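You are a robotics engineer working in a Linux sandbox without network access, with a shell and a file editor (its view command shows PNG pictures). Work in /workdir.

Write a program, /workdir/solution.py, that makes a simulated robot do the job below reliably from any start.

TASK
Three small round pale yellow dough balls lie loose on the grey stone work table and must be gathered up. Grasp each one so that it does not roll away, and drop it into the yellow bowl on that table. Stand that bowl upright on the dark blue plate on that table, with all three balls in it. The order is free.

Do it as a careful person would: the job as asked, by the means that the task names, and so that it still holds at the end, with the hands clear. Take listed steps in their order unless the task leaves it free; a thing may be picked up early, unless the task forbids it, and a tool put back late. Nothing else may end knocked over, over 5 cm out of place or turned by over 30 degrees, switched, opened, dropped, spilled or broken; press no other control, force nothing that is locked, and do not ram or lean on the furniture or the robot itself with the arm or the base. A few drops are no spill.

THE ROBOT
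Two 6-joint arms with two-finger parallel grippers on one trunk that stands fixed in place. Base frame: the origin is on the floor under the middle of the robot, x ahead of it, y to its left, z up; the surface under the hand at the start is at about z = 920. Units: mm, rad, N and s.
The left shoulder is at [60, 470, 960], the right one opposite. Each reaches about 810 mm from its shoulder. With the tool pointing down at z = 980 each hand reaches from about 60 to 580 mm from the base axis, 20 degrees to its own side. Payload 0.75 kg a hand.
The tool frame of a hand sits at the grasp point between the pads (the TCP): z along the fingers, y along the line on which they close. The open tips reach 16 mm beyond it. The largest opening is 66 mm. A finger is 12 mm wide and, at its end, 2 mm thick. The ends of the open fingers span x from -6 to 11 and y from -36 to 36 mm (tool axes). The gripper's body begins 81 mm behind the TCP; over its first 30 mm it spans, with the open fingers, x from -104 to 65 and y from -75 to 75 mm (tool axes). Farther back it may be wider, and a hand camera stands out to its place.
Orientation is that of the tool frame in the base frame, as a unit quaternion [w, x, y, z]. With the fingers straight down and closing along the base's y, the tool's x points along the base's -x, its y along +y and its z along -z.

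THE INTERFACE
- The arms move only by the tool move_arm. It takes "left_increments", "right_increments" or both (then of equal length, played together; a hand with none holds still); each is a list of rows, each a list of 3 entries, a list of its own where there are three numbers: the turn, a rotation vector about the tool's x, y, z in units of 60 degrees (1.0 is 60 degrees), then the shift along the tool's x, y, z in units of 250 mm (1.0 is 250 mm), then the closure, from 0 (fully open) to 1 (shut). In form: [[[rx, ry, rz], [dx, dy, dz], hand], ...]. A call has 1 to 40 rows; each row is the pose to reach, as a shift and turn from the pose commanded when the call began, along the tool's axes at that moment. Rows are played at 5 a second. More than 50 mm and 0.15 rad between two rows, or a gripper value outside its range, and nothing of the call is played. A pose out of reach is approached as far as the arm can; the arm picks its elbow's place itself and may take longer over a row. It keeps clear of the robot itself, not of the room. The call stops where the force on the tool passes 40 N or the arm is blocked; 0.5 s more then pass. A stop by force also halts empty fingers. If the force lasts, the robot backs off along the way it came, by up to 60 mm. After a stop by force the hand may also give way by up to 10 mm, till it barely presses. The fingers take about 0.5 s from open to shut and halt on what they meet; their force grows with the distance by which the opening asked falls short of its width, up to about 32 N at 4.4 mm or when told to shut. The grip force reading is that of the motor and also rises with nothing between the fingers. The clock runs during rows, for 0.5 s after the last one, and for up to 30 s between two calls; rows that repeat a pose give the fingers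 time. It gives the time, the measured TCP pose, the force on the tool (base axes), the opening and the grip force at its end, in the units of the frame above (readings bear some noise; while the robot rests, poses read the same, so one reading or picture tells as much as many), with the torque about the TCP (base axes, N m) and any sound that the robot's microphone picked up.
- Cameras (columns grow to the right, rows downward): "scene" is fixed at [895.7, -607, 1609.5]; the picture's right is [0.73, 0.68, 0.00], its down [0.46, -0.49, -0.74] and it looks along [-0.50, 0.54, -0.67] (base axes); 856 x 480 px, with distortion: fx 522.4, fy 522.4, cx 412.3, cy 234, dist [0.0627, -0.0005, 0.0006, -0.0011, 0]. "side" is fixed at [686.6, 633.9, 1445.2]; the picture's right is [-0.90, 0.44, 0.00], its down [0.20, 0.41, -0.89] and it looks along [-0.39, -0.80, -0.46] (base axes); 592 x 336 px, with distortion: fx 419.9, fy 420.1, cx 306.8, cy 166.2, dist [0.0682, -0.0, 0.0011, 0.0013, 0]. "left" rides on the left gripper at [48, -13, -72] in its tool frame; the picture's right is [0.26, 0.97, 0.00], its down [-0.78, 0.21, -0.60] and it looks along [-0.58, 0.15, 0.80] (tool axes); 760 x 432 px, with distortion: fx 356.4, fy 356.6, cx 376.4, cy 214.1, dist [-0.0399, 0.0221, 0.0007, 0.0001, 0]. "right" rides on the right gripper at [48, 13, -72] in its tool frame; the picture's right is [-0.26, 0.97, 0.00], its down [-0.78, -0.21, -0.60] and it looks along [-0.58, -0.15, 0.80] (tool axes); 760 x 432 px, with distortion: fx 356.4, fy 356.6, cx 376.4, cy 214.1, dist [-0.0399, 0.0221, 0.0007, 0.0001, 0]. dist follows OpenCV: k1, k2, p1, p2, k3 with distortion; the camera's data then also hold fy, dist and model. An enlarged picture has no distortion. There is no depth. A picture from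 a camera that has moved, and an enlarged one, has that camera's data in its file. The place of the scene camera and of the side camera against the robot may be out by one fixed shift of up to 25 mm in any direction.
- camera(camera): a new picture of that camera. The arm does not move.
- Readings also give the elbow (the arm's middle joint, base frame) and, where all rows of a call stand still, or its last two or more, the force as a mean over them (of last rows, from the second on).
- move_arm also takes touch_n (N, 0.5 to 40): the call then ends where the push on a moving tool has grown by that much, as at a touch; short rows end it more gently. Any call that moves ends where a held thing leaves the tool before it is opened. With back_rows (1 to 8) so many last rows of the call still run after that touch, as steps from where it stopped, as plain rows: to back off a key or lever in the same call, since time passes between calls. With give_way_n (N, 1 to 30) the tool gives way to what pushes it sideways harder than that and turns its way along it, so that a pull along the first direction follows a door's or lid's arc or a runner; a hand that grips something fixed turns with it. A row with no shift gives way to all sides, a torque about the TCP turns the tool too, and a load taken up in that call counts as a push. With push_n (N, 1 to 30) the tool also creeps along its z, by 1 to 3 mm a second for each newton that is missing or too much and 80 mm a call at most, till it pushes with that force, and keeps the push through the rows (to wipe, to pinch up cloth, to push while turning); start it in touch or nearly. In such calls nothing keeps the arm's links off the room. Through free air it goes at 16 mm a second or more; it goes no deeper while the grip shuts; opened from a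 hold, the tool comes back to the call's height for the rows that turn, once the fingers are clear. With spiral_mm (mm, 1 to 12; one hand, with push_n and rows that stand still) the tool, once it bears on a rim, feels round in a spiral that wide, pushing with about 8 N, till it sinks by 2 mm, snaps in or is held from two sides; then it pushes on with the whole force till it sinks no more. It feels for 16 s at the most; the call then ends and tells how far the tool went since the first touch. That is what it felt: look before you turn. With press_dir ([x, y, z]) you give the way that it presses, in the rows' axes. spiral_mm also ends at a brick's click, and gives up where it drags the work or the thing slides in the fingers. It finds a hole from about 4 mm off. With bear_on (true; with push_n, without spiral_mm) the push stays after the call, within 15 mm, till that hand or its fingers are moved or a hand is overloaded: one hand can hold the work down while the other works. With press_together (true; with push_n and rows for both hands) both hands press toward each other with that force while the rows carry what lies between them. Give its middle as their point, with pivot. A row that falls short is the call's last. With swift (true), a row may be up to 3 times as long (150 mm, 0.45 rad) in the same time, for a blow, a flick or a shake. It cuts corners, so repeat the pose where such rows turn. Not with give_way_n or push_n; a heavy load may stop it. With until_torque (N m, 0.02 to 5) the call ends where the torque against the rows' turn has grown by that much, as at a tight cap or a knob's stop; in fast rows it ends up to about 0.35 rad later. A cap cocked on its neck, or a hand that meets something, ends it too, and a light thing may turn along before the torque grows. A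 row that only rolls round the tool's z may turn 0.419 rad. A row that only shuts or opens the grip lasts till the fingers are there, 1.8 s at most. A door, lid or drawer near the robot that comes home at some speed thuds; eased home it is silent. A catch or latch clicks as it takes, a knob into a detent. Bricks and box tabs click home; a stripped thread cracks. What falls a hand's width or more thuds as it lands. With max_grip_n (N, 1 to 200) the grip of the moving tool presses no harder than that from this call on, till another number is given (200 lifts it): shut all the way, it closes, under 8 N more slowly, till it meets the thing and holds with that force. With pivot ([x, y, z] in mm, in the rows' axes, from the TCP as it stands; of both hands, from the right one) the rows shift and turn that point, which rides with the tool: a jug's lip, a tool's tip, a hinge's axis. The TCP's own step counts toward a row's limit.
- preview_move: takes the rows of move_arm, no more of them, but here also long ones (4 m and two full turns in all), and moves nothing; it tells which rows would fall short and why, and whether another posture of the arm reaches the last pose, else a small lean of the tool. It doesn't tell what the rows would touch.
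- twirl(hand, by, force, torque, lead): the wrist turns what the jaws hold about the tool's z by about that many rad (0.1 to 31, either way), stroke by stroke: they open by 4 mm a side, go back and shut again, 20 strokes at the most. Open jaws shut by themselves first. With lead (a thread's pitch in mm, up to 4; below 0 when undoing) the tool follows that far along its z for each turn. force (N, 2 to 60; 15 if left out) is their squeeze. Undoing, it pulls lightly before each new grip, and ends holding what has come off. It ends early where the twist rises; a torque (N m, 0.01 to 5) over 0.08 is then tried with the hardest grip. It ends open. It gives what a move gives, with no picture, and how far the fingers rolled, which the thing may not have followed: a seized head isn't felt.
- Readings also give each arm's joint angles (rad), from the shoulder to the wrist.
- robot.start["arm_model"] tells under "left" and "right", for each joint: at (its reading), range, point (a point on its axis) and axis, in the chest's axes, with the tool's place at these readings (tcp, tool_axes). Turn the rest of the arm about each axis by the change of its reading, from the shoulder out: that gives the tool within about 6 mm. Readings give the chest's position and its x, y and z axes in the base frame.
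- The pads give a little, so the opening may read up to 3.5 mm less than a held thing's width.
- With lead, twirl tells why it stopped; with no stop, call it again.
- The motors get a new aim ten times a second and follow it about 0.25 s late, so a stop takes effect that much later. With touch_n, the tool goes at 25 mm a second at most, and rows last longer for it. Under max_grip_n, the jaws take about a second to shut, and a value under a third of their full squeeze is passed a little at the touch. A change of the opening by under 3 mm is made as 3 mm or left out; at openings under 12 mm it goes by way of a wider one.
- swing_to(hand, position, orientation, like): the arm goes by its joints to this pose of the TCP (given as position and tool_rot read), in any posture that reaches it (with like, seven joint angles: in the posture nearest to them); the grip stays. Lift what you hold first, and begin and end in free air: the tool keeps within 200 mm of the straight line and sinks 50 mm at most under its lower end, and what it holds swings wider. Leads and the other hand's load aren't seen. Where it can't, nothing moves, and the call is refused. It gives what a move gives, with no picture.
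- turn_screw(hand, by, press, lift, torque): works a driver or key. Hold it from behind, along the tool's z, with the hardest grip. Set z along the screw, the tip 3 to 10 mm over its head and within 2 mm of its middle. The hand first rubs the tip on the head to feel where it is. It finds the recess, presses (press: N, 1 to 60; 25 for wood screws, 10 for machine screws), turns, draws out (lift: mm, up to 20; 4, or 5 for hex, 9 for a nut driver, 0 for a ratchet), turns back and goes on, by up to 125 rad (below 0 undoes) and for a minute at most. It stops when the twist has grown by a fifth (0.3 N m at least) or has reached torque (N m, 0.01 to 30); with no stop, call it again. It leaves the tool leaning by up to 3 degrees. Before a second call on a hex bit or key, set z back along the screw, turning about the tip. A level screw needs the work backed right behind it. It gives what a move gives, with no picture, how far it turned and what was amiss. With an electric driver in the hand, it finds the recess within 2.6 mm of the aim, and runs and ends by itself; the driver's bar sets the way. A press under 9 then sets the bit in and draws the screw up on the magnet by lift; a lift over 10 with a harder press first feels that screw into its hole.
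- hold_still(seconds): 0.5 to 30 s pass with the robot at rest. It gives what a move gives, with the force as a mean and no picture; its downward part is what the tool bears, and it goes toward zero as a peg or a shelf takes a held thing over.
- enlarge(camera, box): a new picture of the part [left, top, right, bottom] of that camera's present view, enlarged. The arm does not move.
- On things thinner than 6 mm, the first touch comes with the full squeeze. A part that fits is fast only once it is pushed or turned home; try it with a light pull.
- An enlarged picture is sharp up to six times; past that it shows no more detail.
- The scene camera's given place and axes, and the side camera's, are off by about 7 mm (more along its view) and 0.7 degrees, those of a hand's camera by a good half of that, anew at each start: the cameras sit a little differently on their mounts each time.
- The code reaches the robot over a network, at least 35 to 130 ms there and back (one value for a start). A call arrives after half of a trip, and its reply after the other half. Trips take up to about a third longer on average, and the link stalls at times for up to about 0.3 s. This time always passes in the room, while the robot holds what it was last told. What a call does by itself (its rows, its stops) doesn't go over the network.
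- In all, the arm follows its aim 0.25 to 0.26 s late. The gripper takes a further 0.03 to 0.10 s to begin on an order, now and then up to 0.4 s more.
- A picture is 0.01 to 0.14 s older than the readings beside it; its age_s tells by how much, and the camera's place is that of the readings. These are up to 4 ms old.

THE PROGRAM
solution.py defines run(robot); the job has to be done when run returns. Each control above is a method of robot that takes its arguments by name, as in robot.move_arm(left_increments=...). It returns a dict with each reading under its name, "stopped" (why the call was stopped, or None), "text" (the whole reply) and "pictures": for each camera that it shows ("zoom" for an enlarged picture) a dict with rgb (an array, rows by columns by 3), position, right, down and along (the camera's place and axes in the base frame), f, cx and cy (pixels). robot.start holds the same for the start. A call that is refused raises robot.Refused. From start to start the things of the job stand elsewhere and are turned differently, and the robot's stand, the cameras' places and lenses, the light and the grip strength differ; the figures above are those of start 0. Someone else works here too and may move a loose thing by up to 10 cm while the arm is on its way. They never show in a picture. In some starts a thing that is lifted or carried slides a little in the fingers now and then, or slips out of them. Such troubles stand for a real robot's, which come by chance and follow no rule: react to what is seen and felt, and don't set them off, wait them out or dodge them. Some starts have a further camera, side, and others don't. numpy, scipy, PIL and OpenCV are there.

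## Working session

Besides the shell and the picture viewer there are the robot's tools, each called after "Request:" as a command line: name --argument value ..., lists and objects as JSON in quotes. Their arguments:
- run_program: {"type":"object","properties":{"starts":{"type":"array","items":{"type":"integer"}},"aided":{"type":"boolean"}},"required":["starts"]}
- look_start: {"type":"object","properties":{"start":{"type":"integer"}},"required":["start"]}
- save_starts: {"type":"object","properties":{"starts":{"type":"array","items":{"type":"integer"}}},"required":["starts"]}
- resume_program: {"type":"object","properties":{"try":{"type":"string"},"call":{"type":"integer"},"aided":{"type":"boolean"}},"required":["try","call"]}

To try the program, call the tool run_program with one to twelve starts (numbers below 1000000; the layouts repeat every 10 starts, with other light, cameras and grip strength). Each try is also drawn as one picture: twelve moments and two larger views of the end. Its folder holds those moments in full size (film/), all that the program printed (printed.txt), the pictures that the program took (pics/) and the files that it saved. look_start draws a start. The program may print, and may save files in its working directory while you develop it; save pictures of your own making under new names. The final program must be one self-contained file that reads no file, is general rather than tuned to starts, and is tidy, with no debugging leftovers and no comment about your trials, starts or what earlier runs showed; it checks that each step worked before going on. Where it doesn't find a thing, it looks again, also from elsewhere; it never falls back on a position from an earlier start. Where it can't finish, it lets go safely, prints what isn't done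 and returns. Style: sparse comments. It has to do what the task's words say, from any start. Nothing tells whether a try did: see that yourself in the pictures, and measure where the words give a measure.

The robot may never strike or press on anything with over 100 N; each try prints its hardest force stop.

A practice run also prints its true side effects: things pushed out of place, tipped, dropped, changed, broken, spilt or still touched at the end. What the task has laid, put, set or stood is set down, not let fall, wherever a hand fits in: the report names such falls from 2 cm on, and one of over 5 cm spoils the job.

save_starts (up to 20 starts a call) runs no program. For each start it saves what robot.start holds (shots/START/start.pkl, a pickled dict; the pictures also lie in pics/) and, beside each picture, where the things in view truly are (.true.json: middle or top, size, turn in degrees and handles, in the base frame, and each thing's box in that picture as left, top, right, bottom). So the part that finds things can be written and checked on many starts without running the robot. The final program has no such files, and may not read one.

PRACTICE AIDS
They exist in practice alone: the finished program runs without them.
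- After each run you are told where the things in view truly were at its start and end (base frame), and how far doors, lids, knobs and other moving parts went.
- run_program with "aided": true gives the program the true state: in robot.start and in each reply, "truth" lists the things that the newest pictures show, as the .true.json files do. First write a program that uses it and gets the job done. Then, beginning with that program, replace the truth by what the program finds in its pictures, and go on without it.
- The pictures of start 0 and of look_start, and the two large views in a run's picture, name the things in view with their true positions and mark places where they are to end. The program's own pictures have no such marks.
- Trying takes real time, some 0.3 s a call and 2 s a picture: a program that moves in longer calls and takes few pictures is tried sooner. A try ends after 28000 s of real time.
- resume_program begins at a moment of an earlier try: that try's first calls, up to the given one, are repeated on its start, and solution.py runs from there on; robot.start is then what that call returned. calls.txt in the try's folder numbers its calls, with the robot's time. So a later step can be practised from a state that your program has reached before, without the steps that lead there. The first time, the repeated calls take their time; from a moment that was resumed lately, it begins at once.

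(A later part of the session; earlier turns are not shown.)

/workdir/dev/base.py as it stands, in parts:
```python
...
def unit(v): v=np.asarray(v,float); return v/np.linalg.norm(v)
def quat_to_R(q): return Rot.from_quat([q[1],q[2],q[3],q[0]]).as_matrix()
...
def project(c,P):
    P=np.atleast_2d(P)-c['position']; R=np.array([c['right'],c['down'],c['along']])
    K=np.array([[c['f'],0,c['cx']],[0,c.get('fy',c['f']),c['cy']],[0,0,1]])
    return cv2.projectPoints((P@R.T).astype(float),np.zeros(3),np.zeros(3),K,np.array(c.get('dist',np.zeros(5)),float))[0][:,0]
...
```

View /workdir/dev/z.png

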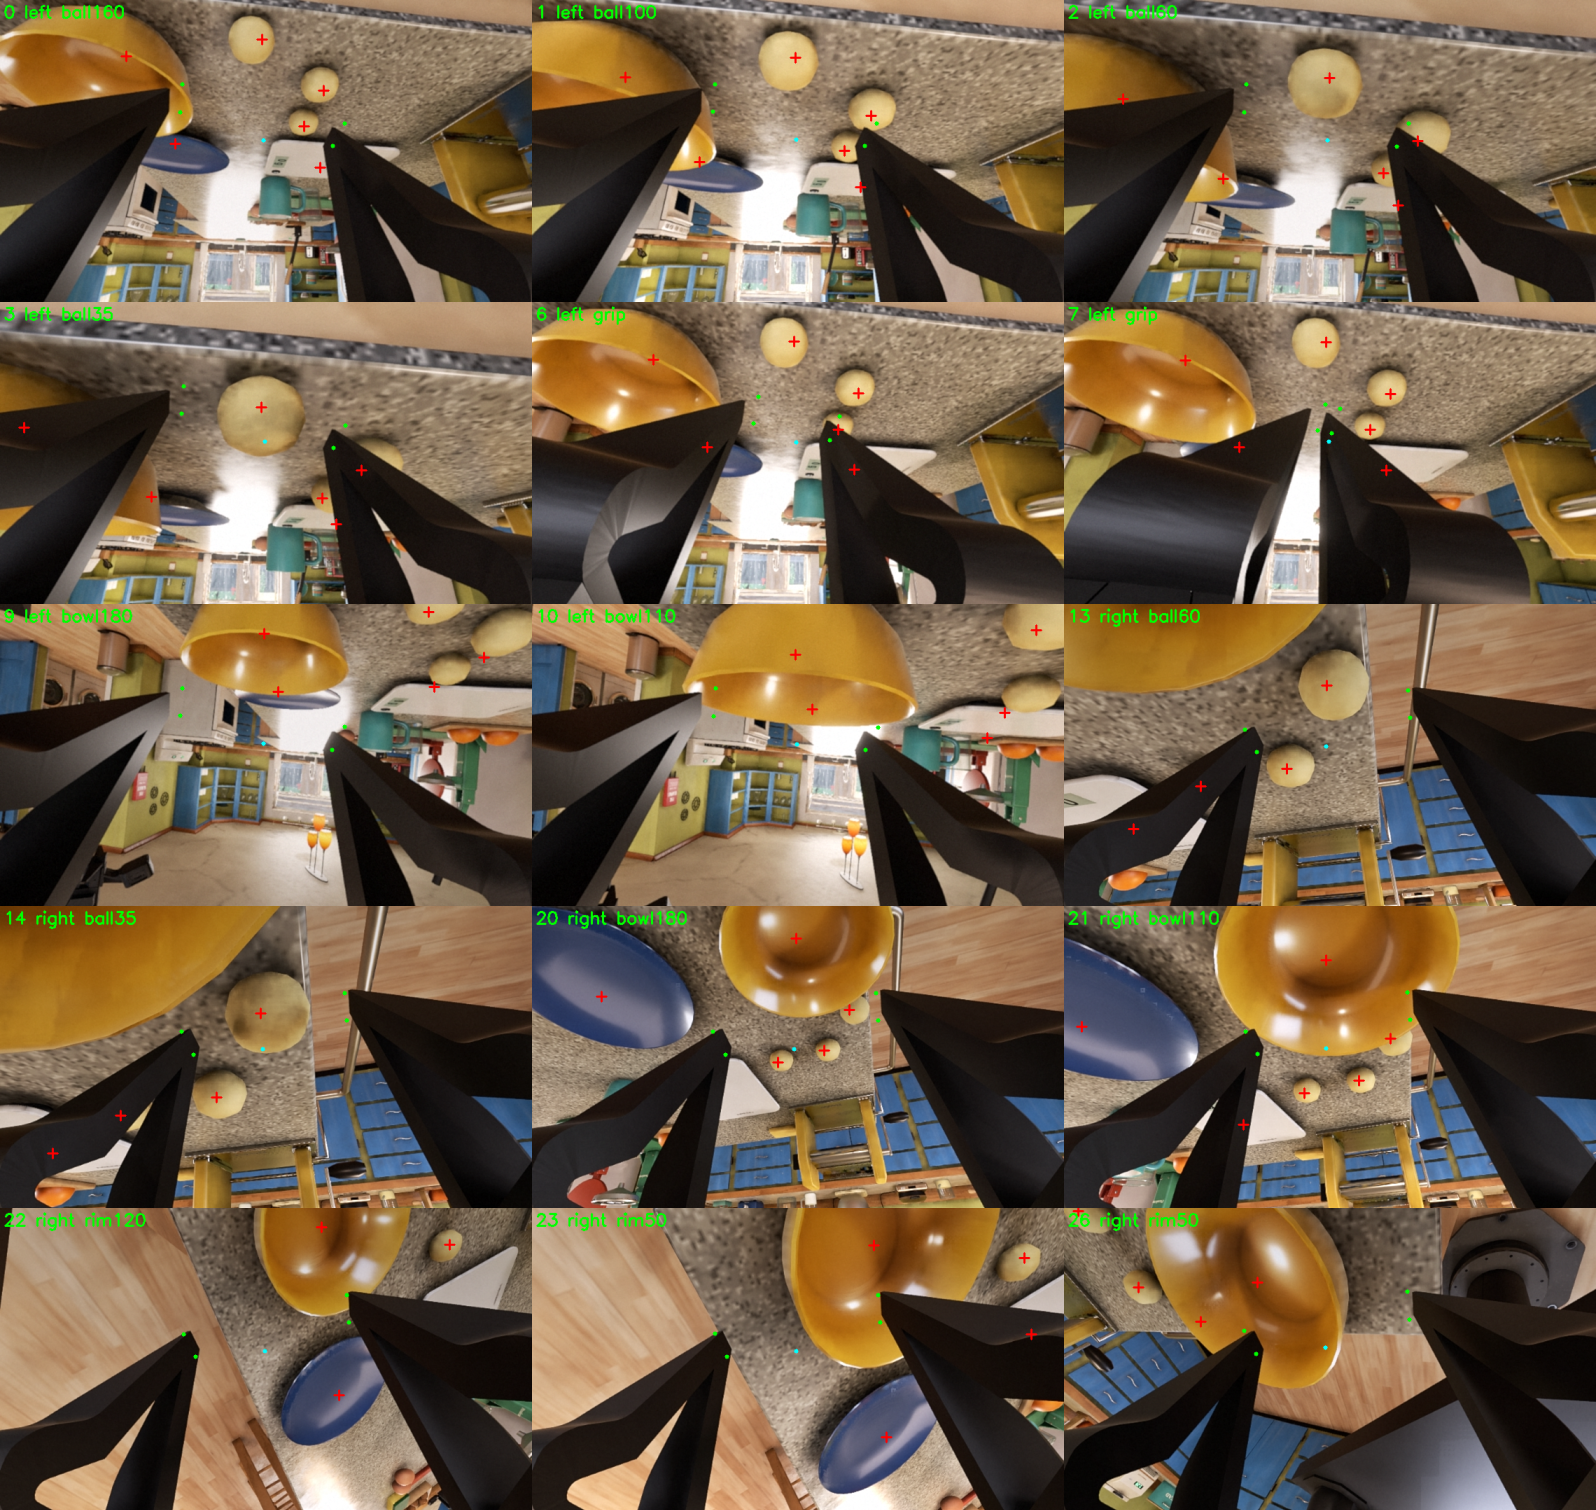

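```bash
cd /workdir; cat > dev/tips0.py <<'E'
import sys; sys.path.insert(0,'dev')
from base import *
rows=[]
for s in (0,7,13,19):
    d=pickle.load(open(f'shots/{s}/start.pkl','rb')); row=[]
    for h in ('left','right'):
        c=d['pictures'][h]; p=np.array(d[h+'_position']); R=quat_to_R(d[h+'_tool_rot'])
        print(s,h,np.round(R.T@(c['position']-p),1),np.round(R.T@c['along'],3),np.round(R.T@c['right'],3))
        for y in (-33,33):
            u,v=project(c,p+R@[0,y,16])[0].astype(int)
            im=c['rgb'][v-50:v+70,u-60:u+60,::-1]
            im=cv2.resize(((im/255.)**0.6*255).astype(np.uint8),None,fx=3,fy=3,interpolation=cv2.INTER_CUBIC)
            cv2.drawMarker(im,(180,150),(0,0,255),0,10,1)
            row.append(im)
    rows.append(np.hstack(row))
cv2.imwrite('dev/z.png',np.vstack(rows[:3]))
E
python3 dev/tips0.py
```

```text
0 left [ 48.5 -12.8 -72.9] [-0.578  0.153  0.802] [ 0.256  0.967 -0.   ]
0 right [ 48.   13.5 -71.7] [-0.576 -0.154  0.803] [-0.257  0.966  0.001]
7 left [ 48.2 -12.8 -72.9] [-0.577  0.152  0.803] [0.257 0.966 0.002]
7 right [ 48.   12.8 -71.6] [-0.577 -0.155  0.802] [-0.255  0.967  0.004]
13 left [ 47.9 -12.6 -72.8] [-0.578  0.152  0.802] [0.254 0.967 0.   ]
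13 right [ 47.7  13.  -72.2] [-0.577 -0.155  0.802] [-0.258  0.966  0.001]
19 left [ 48.1 -13.2 -73. ] [-0.576  0.154  0.803] [ 0.257  0.966 -0.001]
19 right [ 48.5  12.2 -71.7] [-0.576 -0.153  0.803] [-0.256  0.967  0.   ]
```

View /workdir/dev/z.png

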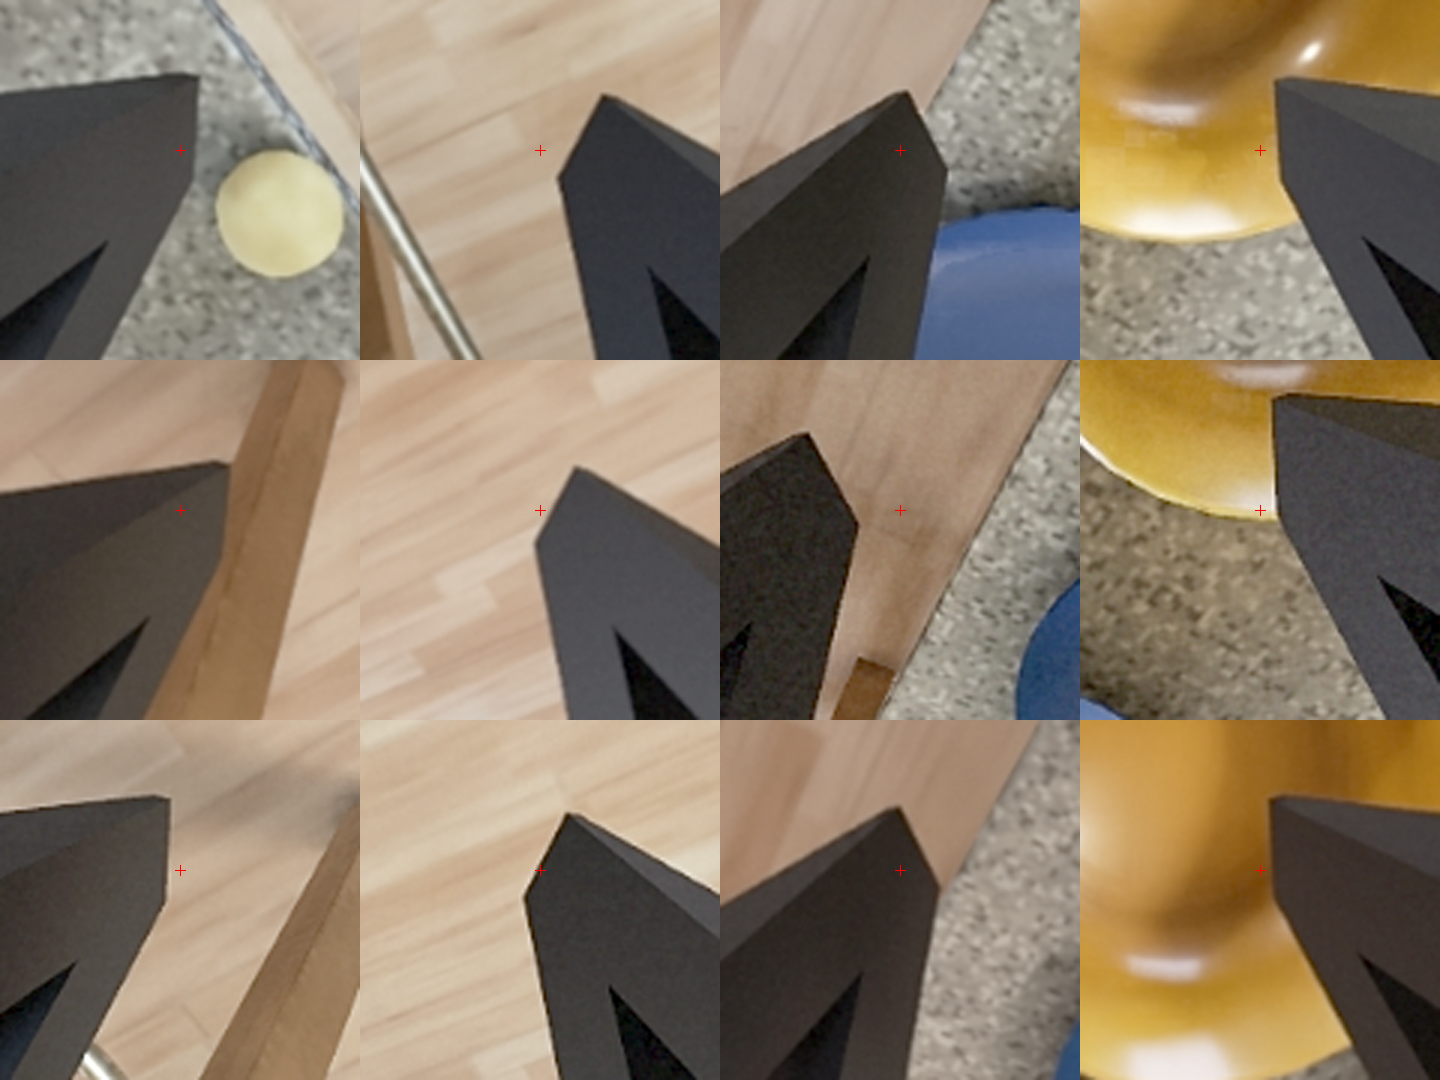

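```bash
cd /workdir; cat > dev/tips1.py <<'E'
import sys; sys.path.insert(0,'dev')
from base import *
from scipy.optimize import least_squares
from scipy.ndimage import map_coordinates
np.set_printoptions(linewidth=200,suppress=True,precision=2)
far=np.array([[-66,6],[0,0],[-2,34.3],[-31.7,94.3]]); near=np.array([[60,28.4],[0,0],[-15.3,28],[-3,87.7]])
def samples(poly):
    P=[];N=[];I=[]; c=poly.mean(0)
    for i,(a,b) in enumerate(zip(poly[:-1],poly[1:])):
        t=np.linspace(0.12,0.88,14)[:,None]; n=unit([(b-a)[1],-(b-a)[0]])
        if n@((a+b)/2-c)<0: n=-n
        P.append(a+(b-a)*t); N.append(np.tile(n,(14,1))); I+= [i]*14
    return np.vstack(P),np.vstack(N),np.array(I)
res={}
for s in range(40):
    d=pickle.load(open(f'shots/{s}/start.pkl','rb'))
    for h,m in (('left',1),('right',-1)):
        c=d['pictures'][h]; p=np.array(d[h+'_position']); R=quat_to_R(d[h+'_tool_rot'])
        g=np.log(cv2.GaussianBlur(c['rgb'].max(2).astype(np.float32),(0,0),0.8)+20)
        for y,poly in ((-33*m,far),(33*m,near)):
            poly=poly*[m,1]; b0=project(c,p+R@[5,y,16])[0]; P,N,I=samples(poly)
            G=np.mgrid[-36:37,-36:37].reshape(2,-1).T+b0
            f=lambda X:map_coordinates(g,[X[...,1],X[...,0]],order=1,mode='nearest')
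            sc=np.clip(f(G[:,None]+P+2*N)-f(G[:,None]+P-2*N),-0.6,0.6).mean(1); b=G[sc.argmax()]
            t=np.arange(-6,6.1,0.25); X=(b+P)[:,None]+t[None,:,None]*N[:,None]
            pr=f(X+N[:,None])-f(X-N[:,None]); E=b+P+t[pr.argmax(1)][:,None]*N
            L=[]
            for i in range(3):
                vx,vy,x0,y0=cv2.fitLine(E[I==i].astype(np.float32),cv2.DIST_HUBER,0.5,0.01,0.01).ravel(); L.append(np.array([-vy,vx,vy*x0-vx*y0]))
            B_=np.cross(L[0],L[1]); B_=B_[:2]/B_[2]; C_=np.cross(L[1],L[2]); C_=C_[:2]/C_[2]
            pa=np.array([L[0][1],-L[0][0]]); pa*=np.sign(pa@poly[0]); pd=np.array([L[2][1],-L[2][0]]); pd*=np.sign(pd[1])
            res.setdefault((h,y),[]).append(np.r_[B_+60*pa,B_,C_,C_+60*pd,sc.max()])
for k,v in res.items():
    v=np.array(v); print(k,np.median(v,0),v.std(0), v[:,-1].min())
pickle.dump(res,open('dev/tips.pkl','wb'))
def cam(h):
    m=1 if h=='left' else -1
    al=unit([-0.577,0.154*m,0.802]); r=np.array([0.256*m,0.967,0]); r=unit(r-al*(r@al))
    return dict(position=np.array([48,-13*m,-72.]),right=r,down=np.cross(al,r),along=al,f=356.4,fy=356.6,cx=376.4,cy=214.1,dist=[-0.0399,0.0221,0.0007,0.0001,0])
def model(x):
    B_=np.array([x[0],33,16]); C_=np.array([x[1],33,16])
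    return np.array([B_+[x[2],x[3],-20],B_,C_,C_+[x[4],0,-20]])
keys=list(res)
def resid(x):
    out=[]; M=model(x[:5]); T=x[5:].reshape(2,40,3)
    for (h,y) in keys:
        v=np.array(res[(h,y)])[:,:8].reshape(-1,4,2); t=T[int(h=='right')]
        pr=project(cam(h),((M*[1,np.sign(y),1])[None]-t[:,None]).reshape(-1,3)).reshape(-1,4,2)
        out+=[(pr[:,1]-v[:,1]).ravel(),(pr[:,2]-v[:,2]).ravel()]
        for a,b in ((0,1),(3,2)):
            d=pr[:,a]-pr[:,b]; d/=np.linalg.norm(d,axis=1)[:,None]; e=v[:,a]-pr[:,b]; out.append(d[:,0]*e[:,1]-d[:,1]*e[:,0])
    return np.r_[np.concatenate(out),T.ravel()/3]
r=least_squares(resid,np.r_[5,-5,5,5,-5,np.zeros(240)],loss='soft_l1')
print(model(r.x[:5]),np.median(np.abs(r.fun)),np.percentile(np.abs(r.fun),[90,99])); T=r.x[5:].reshape(-1,3); print(T.mean(0),T.std(0),np.abs(T).max(0))
E
python3 dev/tips1.py
cat > dev/col.py <<'E'
import sys,json; sys.path.insert(0,'dev')
from base import *
np.set_printoptions(linewidth=200,suppress=True,precision=2)
out={}
for s in range(40):
    d=pickle.load(open(f'shots/{s}/start.pkl','rb'))
    for h,c in d['pictures'].items():
        T=json.load(open(f'shots/{s}/pics/000_{h}.true.json'))['things']
        im=cv2.GaussianBlur(c['rgb'],(0,0),1).astype(float)
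        for t in T:
            if 'box' in t and t['name'] in('masa ball','egg bowl','side plate') and h in('scene','side'):
                l,tp,r,b=t['box']; w=r-l; hh=b-tp
                px=im[max(0,int(tp+.3*hh)):int(b-.3*hh),max(0,int(l+.3*w)):int(r-.3*w)].reshape(-1,3)
                if len(px): out.setdefault(t['name'],[]).append(np.median(px,0))
                if t['name']=='masa ball':
                    px=im[max(0,tp-hh):b+hh,max(0,l-w):r+w].reshape(-1,3); out.setdefault('table',[]).append(np.median(px,0))
for k,v in out.items():
    v=np.array(v); hsv=cv2.cvtColor(v[None].astype(np.float32)/255,cv2.COLOR_RGB2HSV)[0]
    print(k,len(v)); print(np.percentile(np.c_[hsv,v[:,1]/v[:,0],v[:,2]/v[:,1]],[0,2,10,50,90,98,100],axis=0).T)
E
python3 dev/col.py
```

```text
('left', -33) [204.11 119.14 263.76 112.79 261.79 149.53 234.02 202.53   0.6 ] [12.93 10.84 12.84  9.   12.27  7.88 13.58  8.14  0.06] 0.328659
('left', 33) [551.62 200.29 498.86 171.07 483.09 199.44 495.26 258.35   0.6 ] [9.38 8.01 8.9  6.97 8.35 6.55 9.08 6.62 0.01] 0.5489668
('right', 33) [555.91 118.38 496.4  111.73 498.35 148.65 526.24 201.08   0.6 ] [11.11 13.57 11.06 11.5  10.38 10.12 11.47 10.6   0.04] 0.43572488
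('right', -33) [205.85 201.2  258.2  171.96 272.73 200.32 261.13 259.27   0.6 ] [ 9.42 10.44  8.91  9.18  8.23  8.3   9.02  8.38  0.02] 0.52390677
[[11.86 42.77 -4.  ]
 [ 8.19 33.   16.  ]
 [-2.06 33.   16.  ]
 [-5.87 33.   -4.  ]] 0.5509854907967704 [1.8  3.01]
[-0.01 -0.54 -0.07] [3.23 2.54 3.64] [9.19 6.96 7.94]
masa ball 240
[[33.89 36.58 38.9  42.94 46.67 51.77 60.  ]
 [ 0.33  0.34  0.39  0.48  0.56  0.61  0.64]
 [ 0.51  0.58  0.65  0.75  0.86  0.94  1.  ]
 [ 0.73  0.77  0.81  0.87  0.91  0.95  1.  ]
 [ 0.47  0.51  0.54  0.6   0.67  0.7   0.72]]
table 240
[[  0.    18.33  30.    37.04  43.66 255.5  330.  ]
 [  0.01   0.07   0.17   0.27   0.36   0.42   0.5 ]
 [  0.28   0.34   0.4    0.49   0.62   0.74   0.87]
 [  0.76   0.8    0.84   0.9    0.95   0.97   0.99]
 [  0.59   0.71   0.76   0.81   0.9    1.04   1.23]]
egg bowl 80
[[26.86 28.43 30.23 34.2  38.21 40.79 45.95]
 [ 0.75  0.75  0.78  0.82  0.89  0.92  0.95]
 [ 0.33  0.37  0.44  0.6   0.74  0.82  0.99]
 [ 0.48  0.51  0.57  0.65  0.72  0.76  0.82]
 [ 0.11  0.14  0.19  0.27  0.32  0.34  0.37]]
side plate 80
[[ 11.11 218.71 220.33 222.76 226.71 237.95 274.29]
 [  0.05   0.1    0.25   0.47   0.59   0.61   0.62]
 [  0.18   0.22   0.26   0.33   0.46   0.57   0.77]
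 [  0.93   0.99   1.06   1.26   1.46   1.52   1.55]
 [  0.98   1.07   1.26   1.52   1.71   1.75   1.78]]
```

```bash
cd /workdir; cat > dev/col2.py <<'E'
import sys,json; sys.path.insert(0,'dev')
from base import *
np.set_printoptions(linewidth=200,suppress=True,precision=2)
def feat(rgb):
    L=np.log(cv2.GaussianBlur(rgb.astype(np.float32),(0,0),1.0)+10)
    return L[...,1]-L[...,2],L[...,0]-L[...,1],L[...,1]
out={}
for s in range(40):
    d=pickle.load(open(f'shots/{s}/start.pkl','rb'))
    for h,c in d['pictures'].items():
        T=json.load(open(f'shots/{s}/pics/000_{h}.true.json'))['things']
        Y,Rd,V=feat(c['rgb']); F=np.dstack([Y-Rd,Y,Rd,V])
        for t in T:
            if 'box' in t and t['name'] in('masa ball','egg bowl','side plate') and h in('scene','side'):
                l,tp,r,b=t['box']; w=r-l; hh=b-tp
                px=F[max(0,int(tp+.3*hh)):int(b-.3*hh),max(0,int(l+.3*w)):int(r-.3*w)].reshape(-1,4)
                if not len(px): continue
                m=np.median(px,0); out.setdefault(t['name'],[]).append(m)
                if t['name']=='masa ball':
                    px=F[max(0,tp-hh):b+hh,max(0,l-w):r+w].reshape(-1,4); m2=np.median(px,0); out.setdefault('table',[]).append(m2); out.setdefault('diff',[]).append(m-m2)
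for k,v in out.items():
    print(k,len(v)); print(np.percentile(v,[0,2,10,50,90,98,100],axis=0).T)
S=pickle.load(open('runs/004_start4/shots.pkl','rb')); S7=pickle.load(open('runs/004_start7/shots.pkl','rb'))
cs=[S[3][3],S7[14][3],pickle.load(open('shots/8/start.pkl','rb'))['pictures']['scene'],pickle.load(open('shots/1/start.pkl','rb'))['pictures']['scene']]
rows=[]
for c in cs:
    Y,Rd,V=feat(c['rgb']); F=cv2.applyColorMap(np.clip((Y-Rd+0.1)/0.9*255,0,255).astype(np.uint8),cv2.COLORMAP_TURBO)
    rows.append(cv2.resize(np.hstack([c['rgb'][:,:,::-1],F]),(1300,368),interpolation=cv2.INTER_AREA))
cv2.imwrite('dev/z.png',np.vstack(rows))
E
python3 dev/col2.py
```

```text
masa ball 240
[[0.23 0.24 0.28 0.33 0.37 0.4  0.41]
 [0.3  0.34 0.37 0.47 0.56 0.59 0.65]
 [0.   0.04 0.09 0.14 0.2  0.24 0.29]
 [4.69 4.85 4.97 5.18 5.33 5.43 5.58]]
table 240
[[-0.02 -0.    0.04  0.08  0.12  0.16  0.19]
 [-0.02  0.04  0.12  0.17  0.23  0.27  0.35]
 [-0.    0.02  0.04  0.09  0.14  0.18  0.23]
 [ 4.31  4.45  4.61  4.8   5.05  5.22  5.4 ]]
diff 240
[[ 0.12  0.18  0.2   0.25  0.29  0.33  0.37]
 [ 0.02  0.15  0.19  0.3   0.38  0.43  0.6 ]
 [-0.12 -0.04 -0.01  0.04  0.11  0.14  0.26]
 [-0.33 -0.05  0.17  0.35  0.52  0.6   0.82]]
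egg bowl 80
[[0.49 0.53 0.6  0.68 0.77 0.81 0.93]
 [0.93 0.96 1.   1.09 1.19 1.26 1.3 ]
 [0.19 0.26 0.31 0.4  0.52 0.58 0.65]
 [3.94 4.12 4.32 4.68 4.96 5.14 5.33]]
side plate 80
[[-0.23 -0.22 -0.21 -0.16 -0.11 -0.06 -0.05]
 [-0.49 -0.48 -0.45 -0.36 -0.21 -0.07  0.02]
 [-0.35 -0.32 -0.29 -0.19 -0.05  0.01  0.05]
 [ 3.65  3.76  3.89  4.2   4.59  4.98  5.24]]
```

View /workdir/dev/z.png

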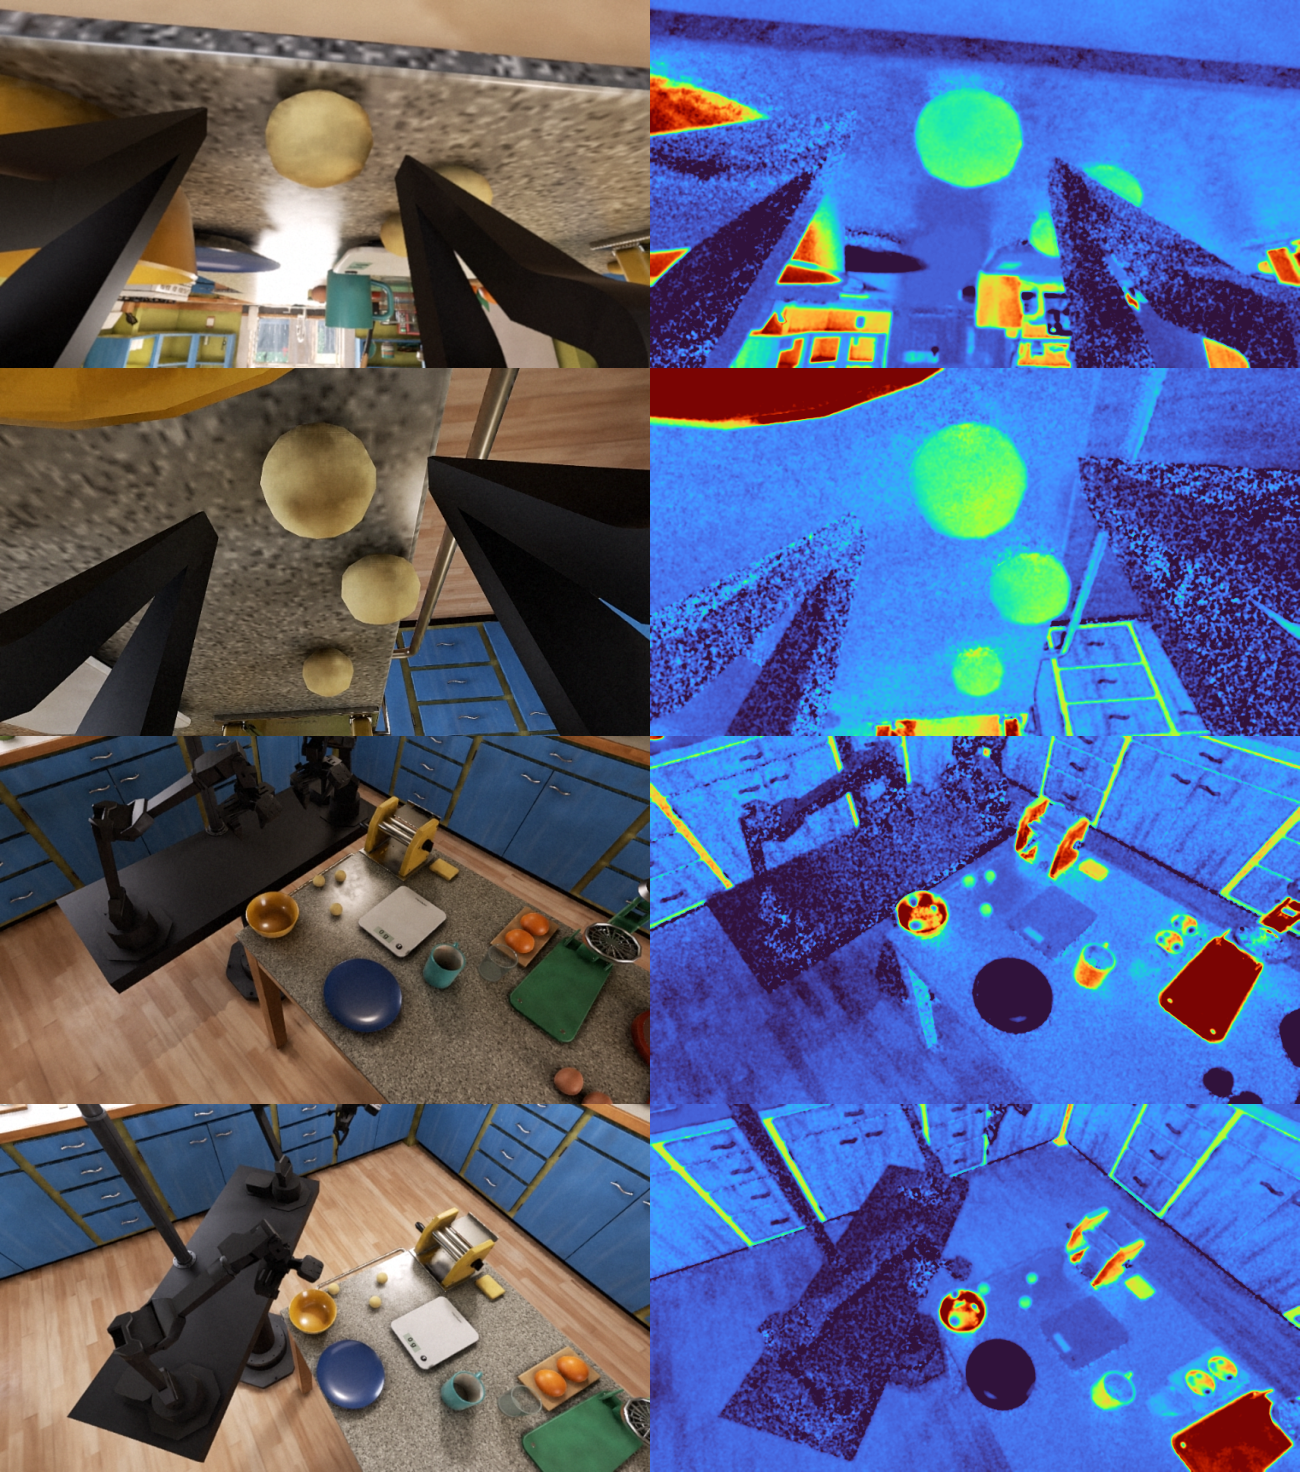

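```bash
cd /workdir; mkdir -p src; cat > src/10_head.py <<'E'
"""Gather three dough balls into the yellow bowl and stand the bowl on the blue plate."""
from dataclasses import dataclass

import cv2
import numpy as np
from scipy.ndimage import map_coordinates
from scipy.optimize import least_squares
from scipy.spatial.transform import Rotation

TABLE = 920.0
UP = np.array([0.0, 0.0, 1.0])
HANDS = ("left", "right")


class Trouble(Exception):
    """A step cannot be completed."""


def norm(v):
    return np.linalg.norm(v, axis=-1)


def unit(v):
    v = np.asarray(v, float)
    return v / np.maximum(norm(v), 1e-9)[..., None]


def ramp(x, zero, one):
    return np.clip((x - zero) / (one - zero), 0.0, 1.0)


def turn(vector):
    return cv2.Rodrigues(np.asarray(vector, float))[0]


def turn_vector(matrix):
    return Rotation.from_matrix(matrix).as_rotvec()


def heading(angle):
    return np.array([np.cos(angle), np.sin(angle), 0.0])


def bearing(v):
    return np.arctan2(v[1], v[0])


def gap(a, b):
    """Horizontal distance."""
    return norm((np.asarray(a) - b)[..., :2])


E
cat > src/20_vision.py <<'E'
# ---------------------------------------------------------------- seeing


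@dataclass
class Shape:
    """A round thing, as rings (radius, height) over the middle of its foot."""

    colour: str
    rings: np.ndarray
    oval: float

    @property
    def radius(self):
        return self.rings[:, 0].max()

    @property
    def height(self):
        return self.rings[:, 1].max()


ARC = np.radians(np.linspace(-55, 90, 14))
BALL = Shape("dough", np.c_[19.8 * np.cos(ARC), 14.0 + 17.0 * np.sin(ARC)], 0.005)
BOWL = Shape("bowl", np.array([[38, 0], [54, 15], [64, 33], [73.2, 59], [72.5, 61]]), 0.017)
PLATE = Shape("plate", np.array([[55, 0], [95.5, 21], [95, 24]]), 0.018)


@dataclass
class Sighting:
    foot: np.ndarray
    up: np.ndarray
    support: float
    sigma: float


class View:
    """One picture, with its camera and soft maps of the colours that matter."""

    def __init__(self, picture, origin=None, axes=None):
        self.origin = np.array(picture["position"] if origin is None else origin, float)
        self.axes = unit([picture[k] for k in ("right", "down", "along")] if axes is None else axes)
        self.focal = np.array([picture["f"], picture.get("fy", picture["f"])])
        self.centre = np.array([picture["cx"], picture["cy"]])
        self.dist = np.array(picture.get("dist", np.zeros(5)), float)
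        rgb = cv2.GaussianBlur(np.asarray(picture["rgb"], np.float32), (0, 0), 1.0)
        self.size = np.array(rgb.shape[1::-1])
        r, g, b = np.moveaxis(np.log(rgb + 10), 2, 0)
        yellow, red = g - b, r - g
        gold = yellow - red
        light = rgb.max(axis=2)
        lit = ramp(light, 25, 45)
        self.maps = {
            "light": np.log(light + 20),
            "dough": ramp(gold, 0.13, 0.27) * ramp(gold, 0.66, 0.50) * ramp(red, -0.10, -0.03)
            * ramp(red, 0.45, 0.33) * lit,
            "bowl": ramp(gold, 0.25, 0.55) * ramp(yellow, 0.50, 0.85) * ramp(red, 0.0, 0.10),
            "plate": ramp(yellow, 0.10, -0.20) * ramp(gold, 0.06, -0.06),
            "robot": ramp(light, 75, 50) * ramp(np.abs(yellow), 0.35, 0.22),
        }

    def project(self, points):
        local = (points - self.origin) @ self.axes.T
        ahead = local[..., 2:] > 5
        xy = np.clip(local[..., :2] / np.where(ahead, local[..., 2:], 1), -3, 3)
        x, y = xy[..., 0], xy[..., 1]
        k1, k2, p1, p2 = self.dist[:4]
        r2 = x * x + y * y
        bent = xy * (1 + k1 * r2 + k2 * r2 * r2)[..., None] + np.stack(
            [2 * p1 * x * y + p2 * (r2 + 2 * x * x), 2 * p2 * x * y + p1 * (r2 + 2 * y * y)], axis=-1)
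        return np.where(ahead, bent * self.focal + self.centre, -1e4)

    def covers(self, pixels, margin=1):
        return ((pixels >= margin) & (pixels <= self.size - 1 - margin)).all(axis=-1)

    def sample(self, name, pixels):
        return map_coordinates(self.maps[name], [pixels[..., 1], pixels[..., 0]], order=1, mode="nearest")

    def hidden(self, pixels):
        return np.maximum(self.sample("robot", pixels), ~self.covers(pixels))

    def outline(self, shape, feet, up, count):
        """Points of the silhouette, and the normals of the sight planes that touch it there."""
        feet = feet[..., None, :]
        sight = unit(feet + up * shape.height / 2 - self.origin)
        across = unit(np.cross(sight, self.axes[1]))
        angle = np.linspace(0, 2 * np.pi, count, endpoint=False)[:, None]
        spokes = across * np.cos(angle) + np.cross(sight, across) * np.sin(angle)
        normals = spokes
        for _ in range(3):
            rise = normals @ up
            flat = normals - rise[..., None] * up
            ring = shape.rings[(np.stack([norm(flat), rise], axis=-1) @ shape.rings.T).argmax(axis=-1)]
            points = feet + unit(flat) * ring[..., :1] + up * ring[..., 1:]
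            rays = points - self.origin
            lean = (rays * spokes).sum(-1) / np.maximum((rays * sight).sum(-1), 1)
            normals = unit(spokes - sight * lean[..., None])
        return points, normals

    def search(self, shape, around, reach, most=1):
        """The places near a given one where the picture looks most like the shape, best first."""
        steps = np.arange(-reach, reach + 1, max(3.0, shape.radius / 9, reach / 130))
        feet = around + np.stack(np.meshgrid(steps, steps, [0.0]), axis=-1).reshape(-1, 3)
        middles = feet + UP * shape.height / 2
        keep = self.covers(self.project(middles), -self.size[1] / 3) & (gap(feet, around) <= reach)
        probes = np.array([heading(a) for a in np.arange(5) * 1.257]) * shape.radius / 2
        keep &= self.sample(shape.colour, self.project(middles[:, None] + probes)).max(axis=1) > 0.5
        feet, middles = feet[keep], middles[keep, None]
        if not len(feet):
            return []
        points, normals = self.outline(shape, feet, UP, 20)
        band = 3.0 + shape.radius / 12
        inner, outer, core = (self.project(p) for p in (
            points - normals * band, points + normals * band, (points + 1.5 * middles) / 2.5))
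        clear = 1 - np.maximum(self.hidden(inner), self.hidden(outer))
        edge = self.sample(shape.colour, inner) - self.sample(shape.colour, outer)
        filled = np.maximum(self.sample(shape.colour, core), self.hidden(core)).mean(axis=1)
        score = (edge * clear).sum(axis=1) / (0.7 * clear.sum(axis=1) + 6) * (0.5 + 0.5 * filled)
        places = []
        while len(places) < most and score.max() > 0.25:
            places.append(feet[score.argmax()])
            score[gap(feet, places[-1]) < 1.2 * shape.radius] = 0
        return places

    def edges(self, shape, foot, up, width):
        """Where the shape's colour ends, sought across its expected silhouette."""
        points, normals = self.outline(shape, foot, up, 72)
        offsets = np.linspace(-width, width, 41)
        pixels = self.project(points[:, None] + normals[:, None] * offsets[:, None])
        colour, hidden = self.sample(shape.colour, pixels), self.hidden(pixels)
        kernel = np.r_[np.ones(6), 0, -np.ones(6)] / 6
        step = np.array([np.correlate(row, kernel) for row in colour])
        best = step.argmax(axis=1)
        rows, window = np.arange(len(best))[:, None], best[:, None] + np.arange(13)
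        clear = hidden[rows, window].mean(axis=1) < 0.25
        levels = colour[rows, window]
        high, low = levels[:, :3].mean(axis=1), levels[:, -3:].mean(axis=1)
        share = np.clip((levels.mean(axis=1) - low) / np.maximum(high - low, 0.1), 0, 1)
        shift = offsets[best] + (13 * share - 0.5) * width / 20
        found = clear & (step.max(axis=1) > 0.35)
        return points[found], normals[found], shift[found]

    def fit(self, shape, start, level, slack, lean):
        """Fit the silhouette. The foot is expected at height level +- slack, upright +- lean."""
        foot, tilt, oval = np.array(start, float), np.zeros(3), np.zeros(2)
        pixel = norm(foot - self.origin) / self.focal[0]
        noise = max(0.45, 0.6 * pixel, shape.radius / 110)
        for share in (3.0, 2.0, 1.5, 1.0, 1.0, 1.0):
            up = unit(UP + tilt)
            width = max(share * (2.5 + shape.radius / 18), 7 * pixel)
            points, normals, shift = self.edges(shape, foot, up, width)
            if len(shift) < 12:
                return None
            arms = points - foot
            angle = np.arctan2(normals[:, 1], normals[:, 0])
            bulge = np.c_[np.cos(2 * angle), np.sin(2 * angle)] * (norm(normals[:, :2]) * gap(arms, 0))[:, None]
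            rock = normals[:, :2] * arms[:, 2:] - arms[:, :2] * normals[:, 2:]
            design, wanted = np.c_[normals, rock, bulge], shift - bulge @ oval
            prior = 1 / np.array([50, 50, slack, lean, lean, shape.oval, shape.oval])
            pull = prior * np.r_[0, 0, level - foot[2], -tilt[:2], -oval]
            weight = np.ones(len(shift))
            for _ in range(6):
                scale = weight / (2 * noise)
                system = np.vstack([design * scale[:, None], np.diag(prior)])
                change = np.linalg.lstsq(system, np.r_[wanted * scale, pull], rcond=None)[0]
                miss = (wanted - design @ change) / noise
                weight = 1 / (1 + (miss / (1.5 * share)) ** 2)
            foot, oval = foot + change[:3], oval + change[5:]
            tilt[:2] += change[3:5]
        sigma = np.sqrt(np.trace(np.linalg.inv(system.T @ system)[:3, :3]))
        return Sighting(foot, unit(UP + tilt), (np.abs(miss) < 2.5).sum() / 72, sigma)


E
cat > dev/lib.py <<'E'
import sys,glob,pickle,json,numpy as np,cv2
np.set_printoptions(linewidth=220,suppress=True,precision=1)
src=''.join(open(f).read() for f in sorted(glob.glob('/workdir/src/*.py')))
exec(compile(src,'src','exec'))
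def truth(s):
    th={}
    for f in glob.glob(f'/workdir/shots/{s}/pics/*.true.json'):
        for t in json.load(open(f))['things']: th[(t['name'],tuple(t['centre']))]=t
    return list(th.values())
def feet(T,name): return [np.array(t['centre'][:2]+[t['foot_top_z'][0]]) for t in T if name in t['name'] and 'foot_top_z' in t]
def draw(im,v,shape,s,col=(0,255,0)):
    P,_=v.outline(shape,s.foot,s.up,72); uv=np.clip(v.project(P),-3000,3000)
    cv2.polylines(im,[(uv*16).astype(np.int32)],True,col,1,cv2.LINE_AA,4)
def tile(ims,cols,out='/workdir/dev/z.png',w=None):
    w=w or ims[0].shape[1]; h=int(w*ims[0].shape[0]/ims[0].shape[1]); ims=[cv2.resize(i,(w,h),interpolation=cv2.INTER_AREA) for i in ims]
    while len(ims)%cols: ims.append(ims[0]*0)
    cv2.imwrite(out,np.vstack([np.hstack(ims[i:i+cols]) for i in range(0,len(ims),cols)]))
E
cat > dev/t1.py <<'E'
exec(open('dev/lib.py').read())
import time
for s in range(int(sys.argv[1]),int(sys.argv[2])):
    d=pickle.load(open(f'shots/{s}/start.pkl','rb')); T=truth(s)
    for cam in ('scene','side'):
        t0=time.time(); v=View(d['pictures'][cam]); out=''
        for name,sh,n in (('bowl',BOWL,3),('plate',PLATE,3),('ball',BALL,8)):
            tr=feet(T,name); out+=' |'+name
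            for p in v.search(sh,np.array([520,0,TABLE]),480,n):
                f=v.fit(sh,p,TABLE,12,0.01)
                if f is None or f.support<0.3: continue
                e=min((f.foot-t for t in tr),key=lambda e:norm(e))
                out+=(' %s %.2f'%(e.round().astype(int),f.support)) if norm(e)<60 else ' FALSE%s %.2f'%(f.foot.round().astype(int),f.support)
        print(s,cam[:2],out,'%.1fs'%(time.time()-t0))
E
python3 dev/t1.py 0 12
```

```text
0 sc  |bowl [-40   6  12] 0.86 FALSE[719 245 925] 0.33 FALSE[763 347 918] 0.32 |plate [-29   4  18] 0.50 |ball [-37  18   6] 0.96 [-40  23   8] 0.82 [-49  24   2] 0.83 FALSE[190  -4 918] 0.51 FALSE[874 195 919] 0.53 FALSE[838 227 921] 0.33 FALSE[647 206 921] 0.38 FALSE[854 176 920] 0.36 0.4s
0 si  |bowl [-19 -26   0] 0.64 |plate [-6  8 18] 0.68 |ball [-9 -2 16] 1.00 [-18 -24  -1] 1.00 [-11  -8   9] 0.92 FALSE[ 236 -254  918] 0.40 FALSE[ 287 -265  921] 0.49 FALSE[ 354 -209  917] 0.46 FALSE[ 380 -126  920] 0.38 0.4s
1 sc  |bowl [ -5   6 -19] 0.93 FALSE[744 155 917] 0.35 |plate [-3 -8 21] 0.68 |ball FALSE[700 287 917] 0.76 [-2  3 -7] 0.61 FALSE[672 255 921] 0.58 FALSE[932 132 921] 0.47 FALSE[ 370 -155  920] 0.50 FALSE[838 193 922] 0.57 FALSE[748 414 919] 0.56 FALSE[900 165 921] 0.44 0.4s
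1 si  |bowl FALSE[710 190 912] 0.31 [-58 -10 -10] 0.58 |plate [ 1  0 23] 0.67 |ball [-55  -1 -17] 0.97 [-53  -8 -14] 0.93 [-41  -4  -1] 0.64 FALSE[ 185 -128  920] 0.58 FALSE[ 256 -185  913] 0.75 FALSE[571 213 921] 0.40 FALSE[ 325 -112  914] 0.50 FALSE[625 279 917] 0.47 0.5s
2 sc  |bowl [-16   4   1] 0.83 |plate [ 0  1 19] 0.65 |ball [ 1 -4 16] 0.75 [ 1 -5 20] 0.79 [-4 -4 13] 0.71 FALSE[307  -1 918] 0.42 FALSE[696 446 919] 0.31 FALSE[631 458 916] 0.31 0.4s
2 si  |bowl [-1 -1  1] 0.61 FALSE[731 340 913] 0.54 |plate [-8 -1  3] 0.50 |ball [-1 -9  7] 0.92 [  3 -20  15] 1.00 [ -3 -11  12] 1.00 FALSE[256 120 923] 0.71 FALSE[909 256 921] 0.38 FALSE[612 402 921] 0.31 FALSE[872 284 921] 0.47 0.4s
3 sc  |bowl [-13 -17 -14] 0.62 |plate [ 5 -4  2] 0.65 |ball [14 -4 16] 0.94 [12 -3 16] 0.86 [  4 -10   5] 0.79 FALSE[232 -74 920] 0.35 FALSE[ 307 -117  917] 0.40 FALSE[545 273 920] 0.36 0.3s
3 si  |bowl [-33   1  -4] 0.85 |plate [ 1 -6 15] 0.51 |ball FALSE[406  18 897] 0.99 [-28   6  -6] 0.86 [-9 -3 13] 0.61 FALSE[234 -90 919] 0.46 FALSE[534 448 910] 0.44 FALSE[149 -90 918] 0.42 FALSE[175 -97 921] 0.36 0.4s
4 sc  |bowl [-37 -39 -13] 0.54 |plate [-10 -25  10] 0.64 |ball [-12 -28   6] 1.00 [-19 -32  -2] 1.00 [-11 -28   6] 0.93 FALSE[ 275 -169  917] 0.46 FALSE[716  39 920] 0.43 0.4s
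4 si  |bowl [-6  4 -1] 0.65 FALSE[852 197 926] 0.31 FALSE[797  94 945] 0.50 |plate [  4 -12   7] 0.50 |ball [ 13 -27  16] 0.94 [  9 -25  14] 0.83 [-2 -4  5] 0.82 FALSE[367 -92 941] 0.69 FALSE[350  -1 925] 0.58 FALSE[909 118 924] 0.35 FALSE[909 118 925] 0.33 [-2 -4  5] 0.82 0.5s
5 sc  |bowl [-23   8 -13] 0.65 FALSE[690 351 919] 0.33 |plate [11 16 14] 0.64 |ball [-7 14 -3] 1.00 [-13  11  -8] 0.94 [-3 11  2] 1.00 FALSE[581 380 921] 0.33 0.3s
5 si  |bowl [-20  21  -9] 0.61 FALSE[767 226 937] 0.36 |plate [ 7 -7 20] 0.74 |ball [-11  22  -6] 1.00 [-9 26 -6] 1.00 [-12  21  -5] 0.94 FALSE[285  -9 922] 0.61 FALSE[914 199 918] 0.51 FALSE[383 -24 918] 0.44 FALSE[951 163 921] 0.35 FALSE[914 198 919] 0.51 0.5s
6 sc  |bowl [-18 -35  -1] 0.71 |plate [-11 -18  14] 0.54 |ball [-13  -6  30] 0.79 [-14  -6  27] 0.74 [-10  -8  26] 0.76 FALSE[ 324 -136  917] 0.42 0.3s
6 si  |bowl [-50  27 -15] 0.67 FALSE[793 324 913] 0.32 FALSE[775 255 922] 0.33 |plate [ -2 -10   8] 0.42 |ball [-9  0  4] 0.83 [  3 -19  15] 0.88 [-13   6   0] 0.78 FALSE[890 227 918] 0.39 [-13   6   0] 0.78 FALSE[171  -5 917] 0.42 [  3 -19  15] 0.88 [-9  0  4] 0.83 0.4s
7 sc  |bowl [-5  1 -9] 0.61 |plate [ 6 10  9] 0.40 |ball [ 8 13 15] 0.86 [ 5 11  7] 0.72 [ 6 10  6] 0.64 0.3s
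7 si  |bowl [10  2  2] 0.68 |plate [12  9  7] 0.72 |ball [ 4 -5  1] 0.78 [12 10  7] 0.72 FALSE[770 200 917] 0.53 FALSE[ 248 -245  918] 0.76 [ -4 -15   4] 0.47 [ -7 -19   3] 0.49 FALSE[ 344 -208  919] 0.35 0.4s
8 sc  |bowl [-17  16 -14] 0.83 |plate [-4  8  6] 0.36 |ball [-12  16 -11] 1.00 [-6 14 -9] 0.60 [-6 13 -6] 0.58 FALSE[614 403 921] 0.46 FALSE[563 381 921] 0.51 FALSE[617 381 921] 0.43 FALSE[565 405 921] 0.39 FALSE[ 258 -135  920] 0.33 0.4s
8 si  |bowl [13 -4 16] 0.62 FALSE[533 439 927] 0.35 |plate [ 6  2 14] 0.68 |ball [-5 25  8] 0.96 FALSE[610 451 915] 0.78 FALSE[361 171 917] 0.79 FALSE[361 172 917] 0.79 [-4 25  8] 0.99 [ 1 11 10] 0.44 [-5 26  8] 0.94 FALSE[502 406 917] 0.46 0.5s
9 sc  |bowl [-22   6   3] 0.90 FALSE[761 397 927] 0.35 |plate [-21   8   4] 0.40 |ball FALSE[312  43 917] 0.67 [-23   9   6] 0.60 [-24   9   6] 0.57 [-23  10   6] 0.60 FALSE[266 118 922] 0.62 FALSE[307  87 919] 0.38 0.4s
9 si  |bowl [-25 -14   2] 0.58 |plate [ 4  8 18] 0.81 |ball [24 16 41] 1.00 [18 15 40] 0.81 [ 2  6 18] 0.61 FALSE[198  -1 920] 0.58 FALSE[247 -72 918] 0.54 FALSE[335 -69 920] 0.33 FALSE[271 -32 915] 0.56 FALSE[251  27 919] 0.57 0.4s
10 sc  |bowl [-49 -20 -16] 0.74 |plate [-10 -11  30] 0.69 |ball [-40 -16 -12] 1.00 [-36 -12  -9] 0.93 [-34 -13 -11] 0.89 FALSE[ 277 -149  919] 0.57 FALSE[212 -84 919] 0.33 0.4s
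10 si  |bowl [-29  18   5] 0.60 FALSE[732 272 928] 0.35 FALSE[733 274 927] 0.36 |plate [-14 -18  19] 0.74 |ball [-30  47  -3] 0.93 FALSE[341 159 896] 0.97 FALSE[471 238 899] 0.93 FALSE[874 185 920] 0.57 FALSE[639 287 918] 0.32 FALSE[842 194 924] 0.43 FALSE[290  48 917] 0.60 FALSE[324 -18 921] 0.49 0.5s
11 sc  |bowl [-16   7 -13] 0.62 FALSE[649 310 916] 0.31 |plate [10 16  8] 0.69 |ball [-6 10 -4] 0.99 [-5  9 -4] 1.00 [-10   9  -7] 0.65 FALSE[ 334 -159  917] 0.57 FALSE[679 185 920] 0.31 FALSE[ 262 -104  920] 0.51 FALSE[537 330 921] 0.35 0.4s
11 si  |bowl [-12   4   3] 0.62 FALSE[744 168 932] 0.38 FALSE[798 250 918] 0.36 |plate [  6 -13  22] 0.65 |ball [-22  19  -4] 1.00 [-20  18  -2] 0.83 [-30  22  -8] 0.78 FALSE[869 162 918] 0.58 [-20  18  -2] 0.83 FALSE[778 339 923] 0.50 FALSE[350 -49 918] 0.38 0.5s
```

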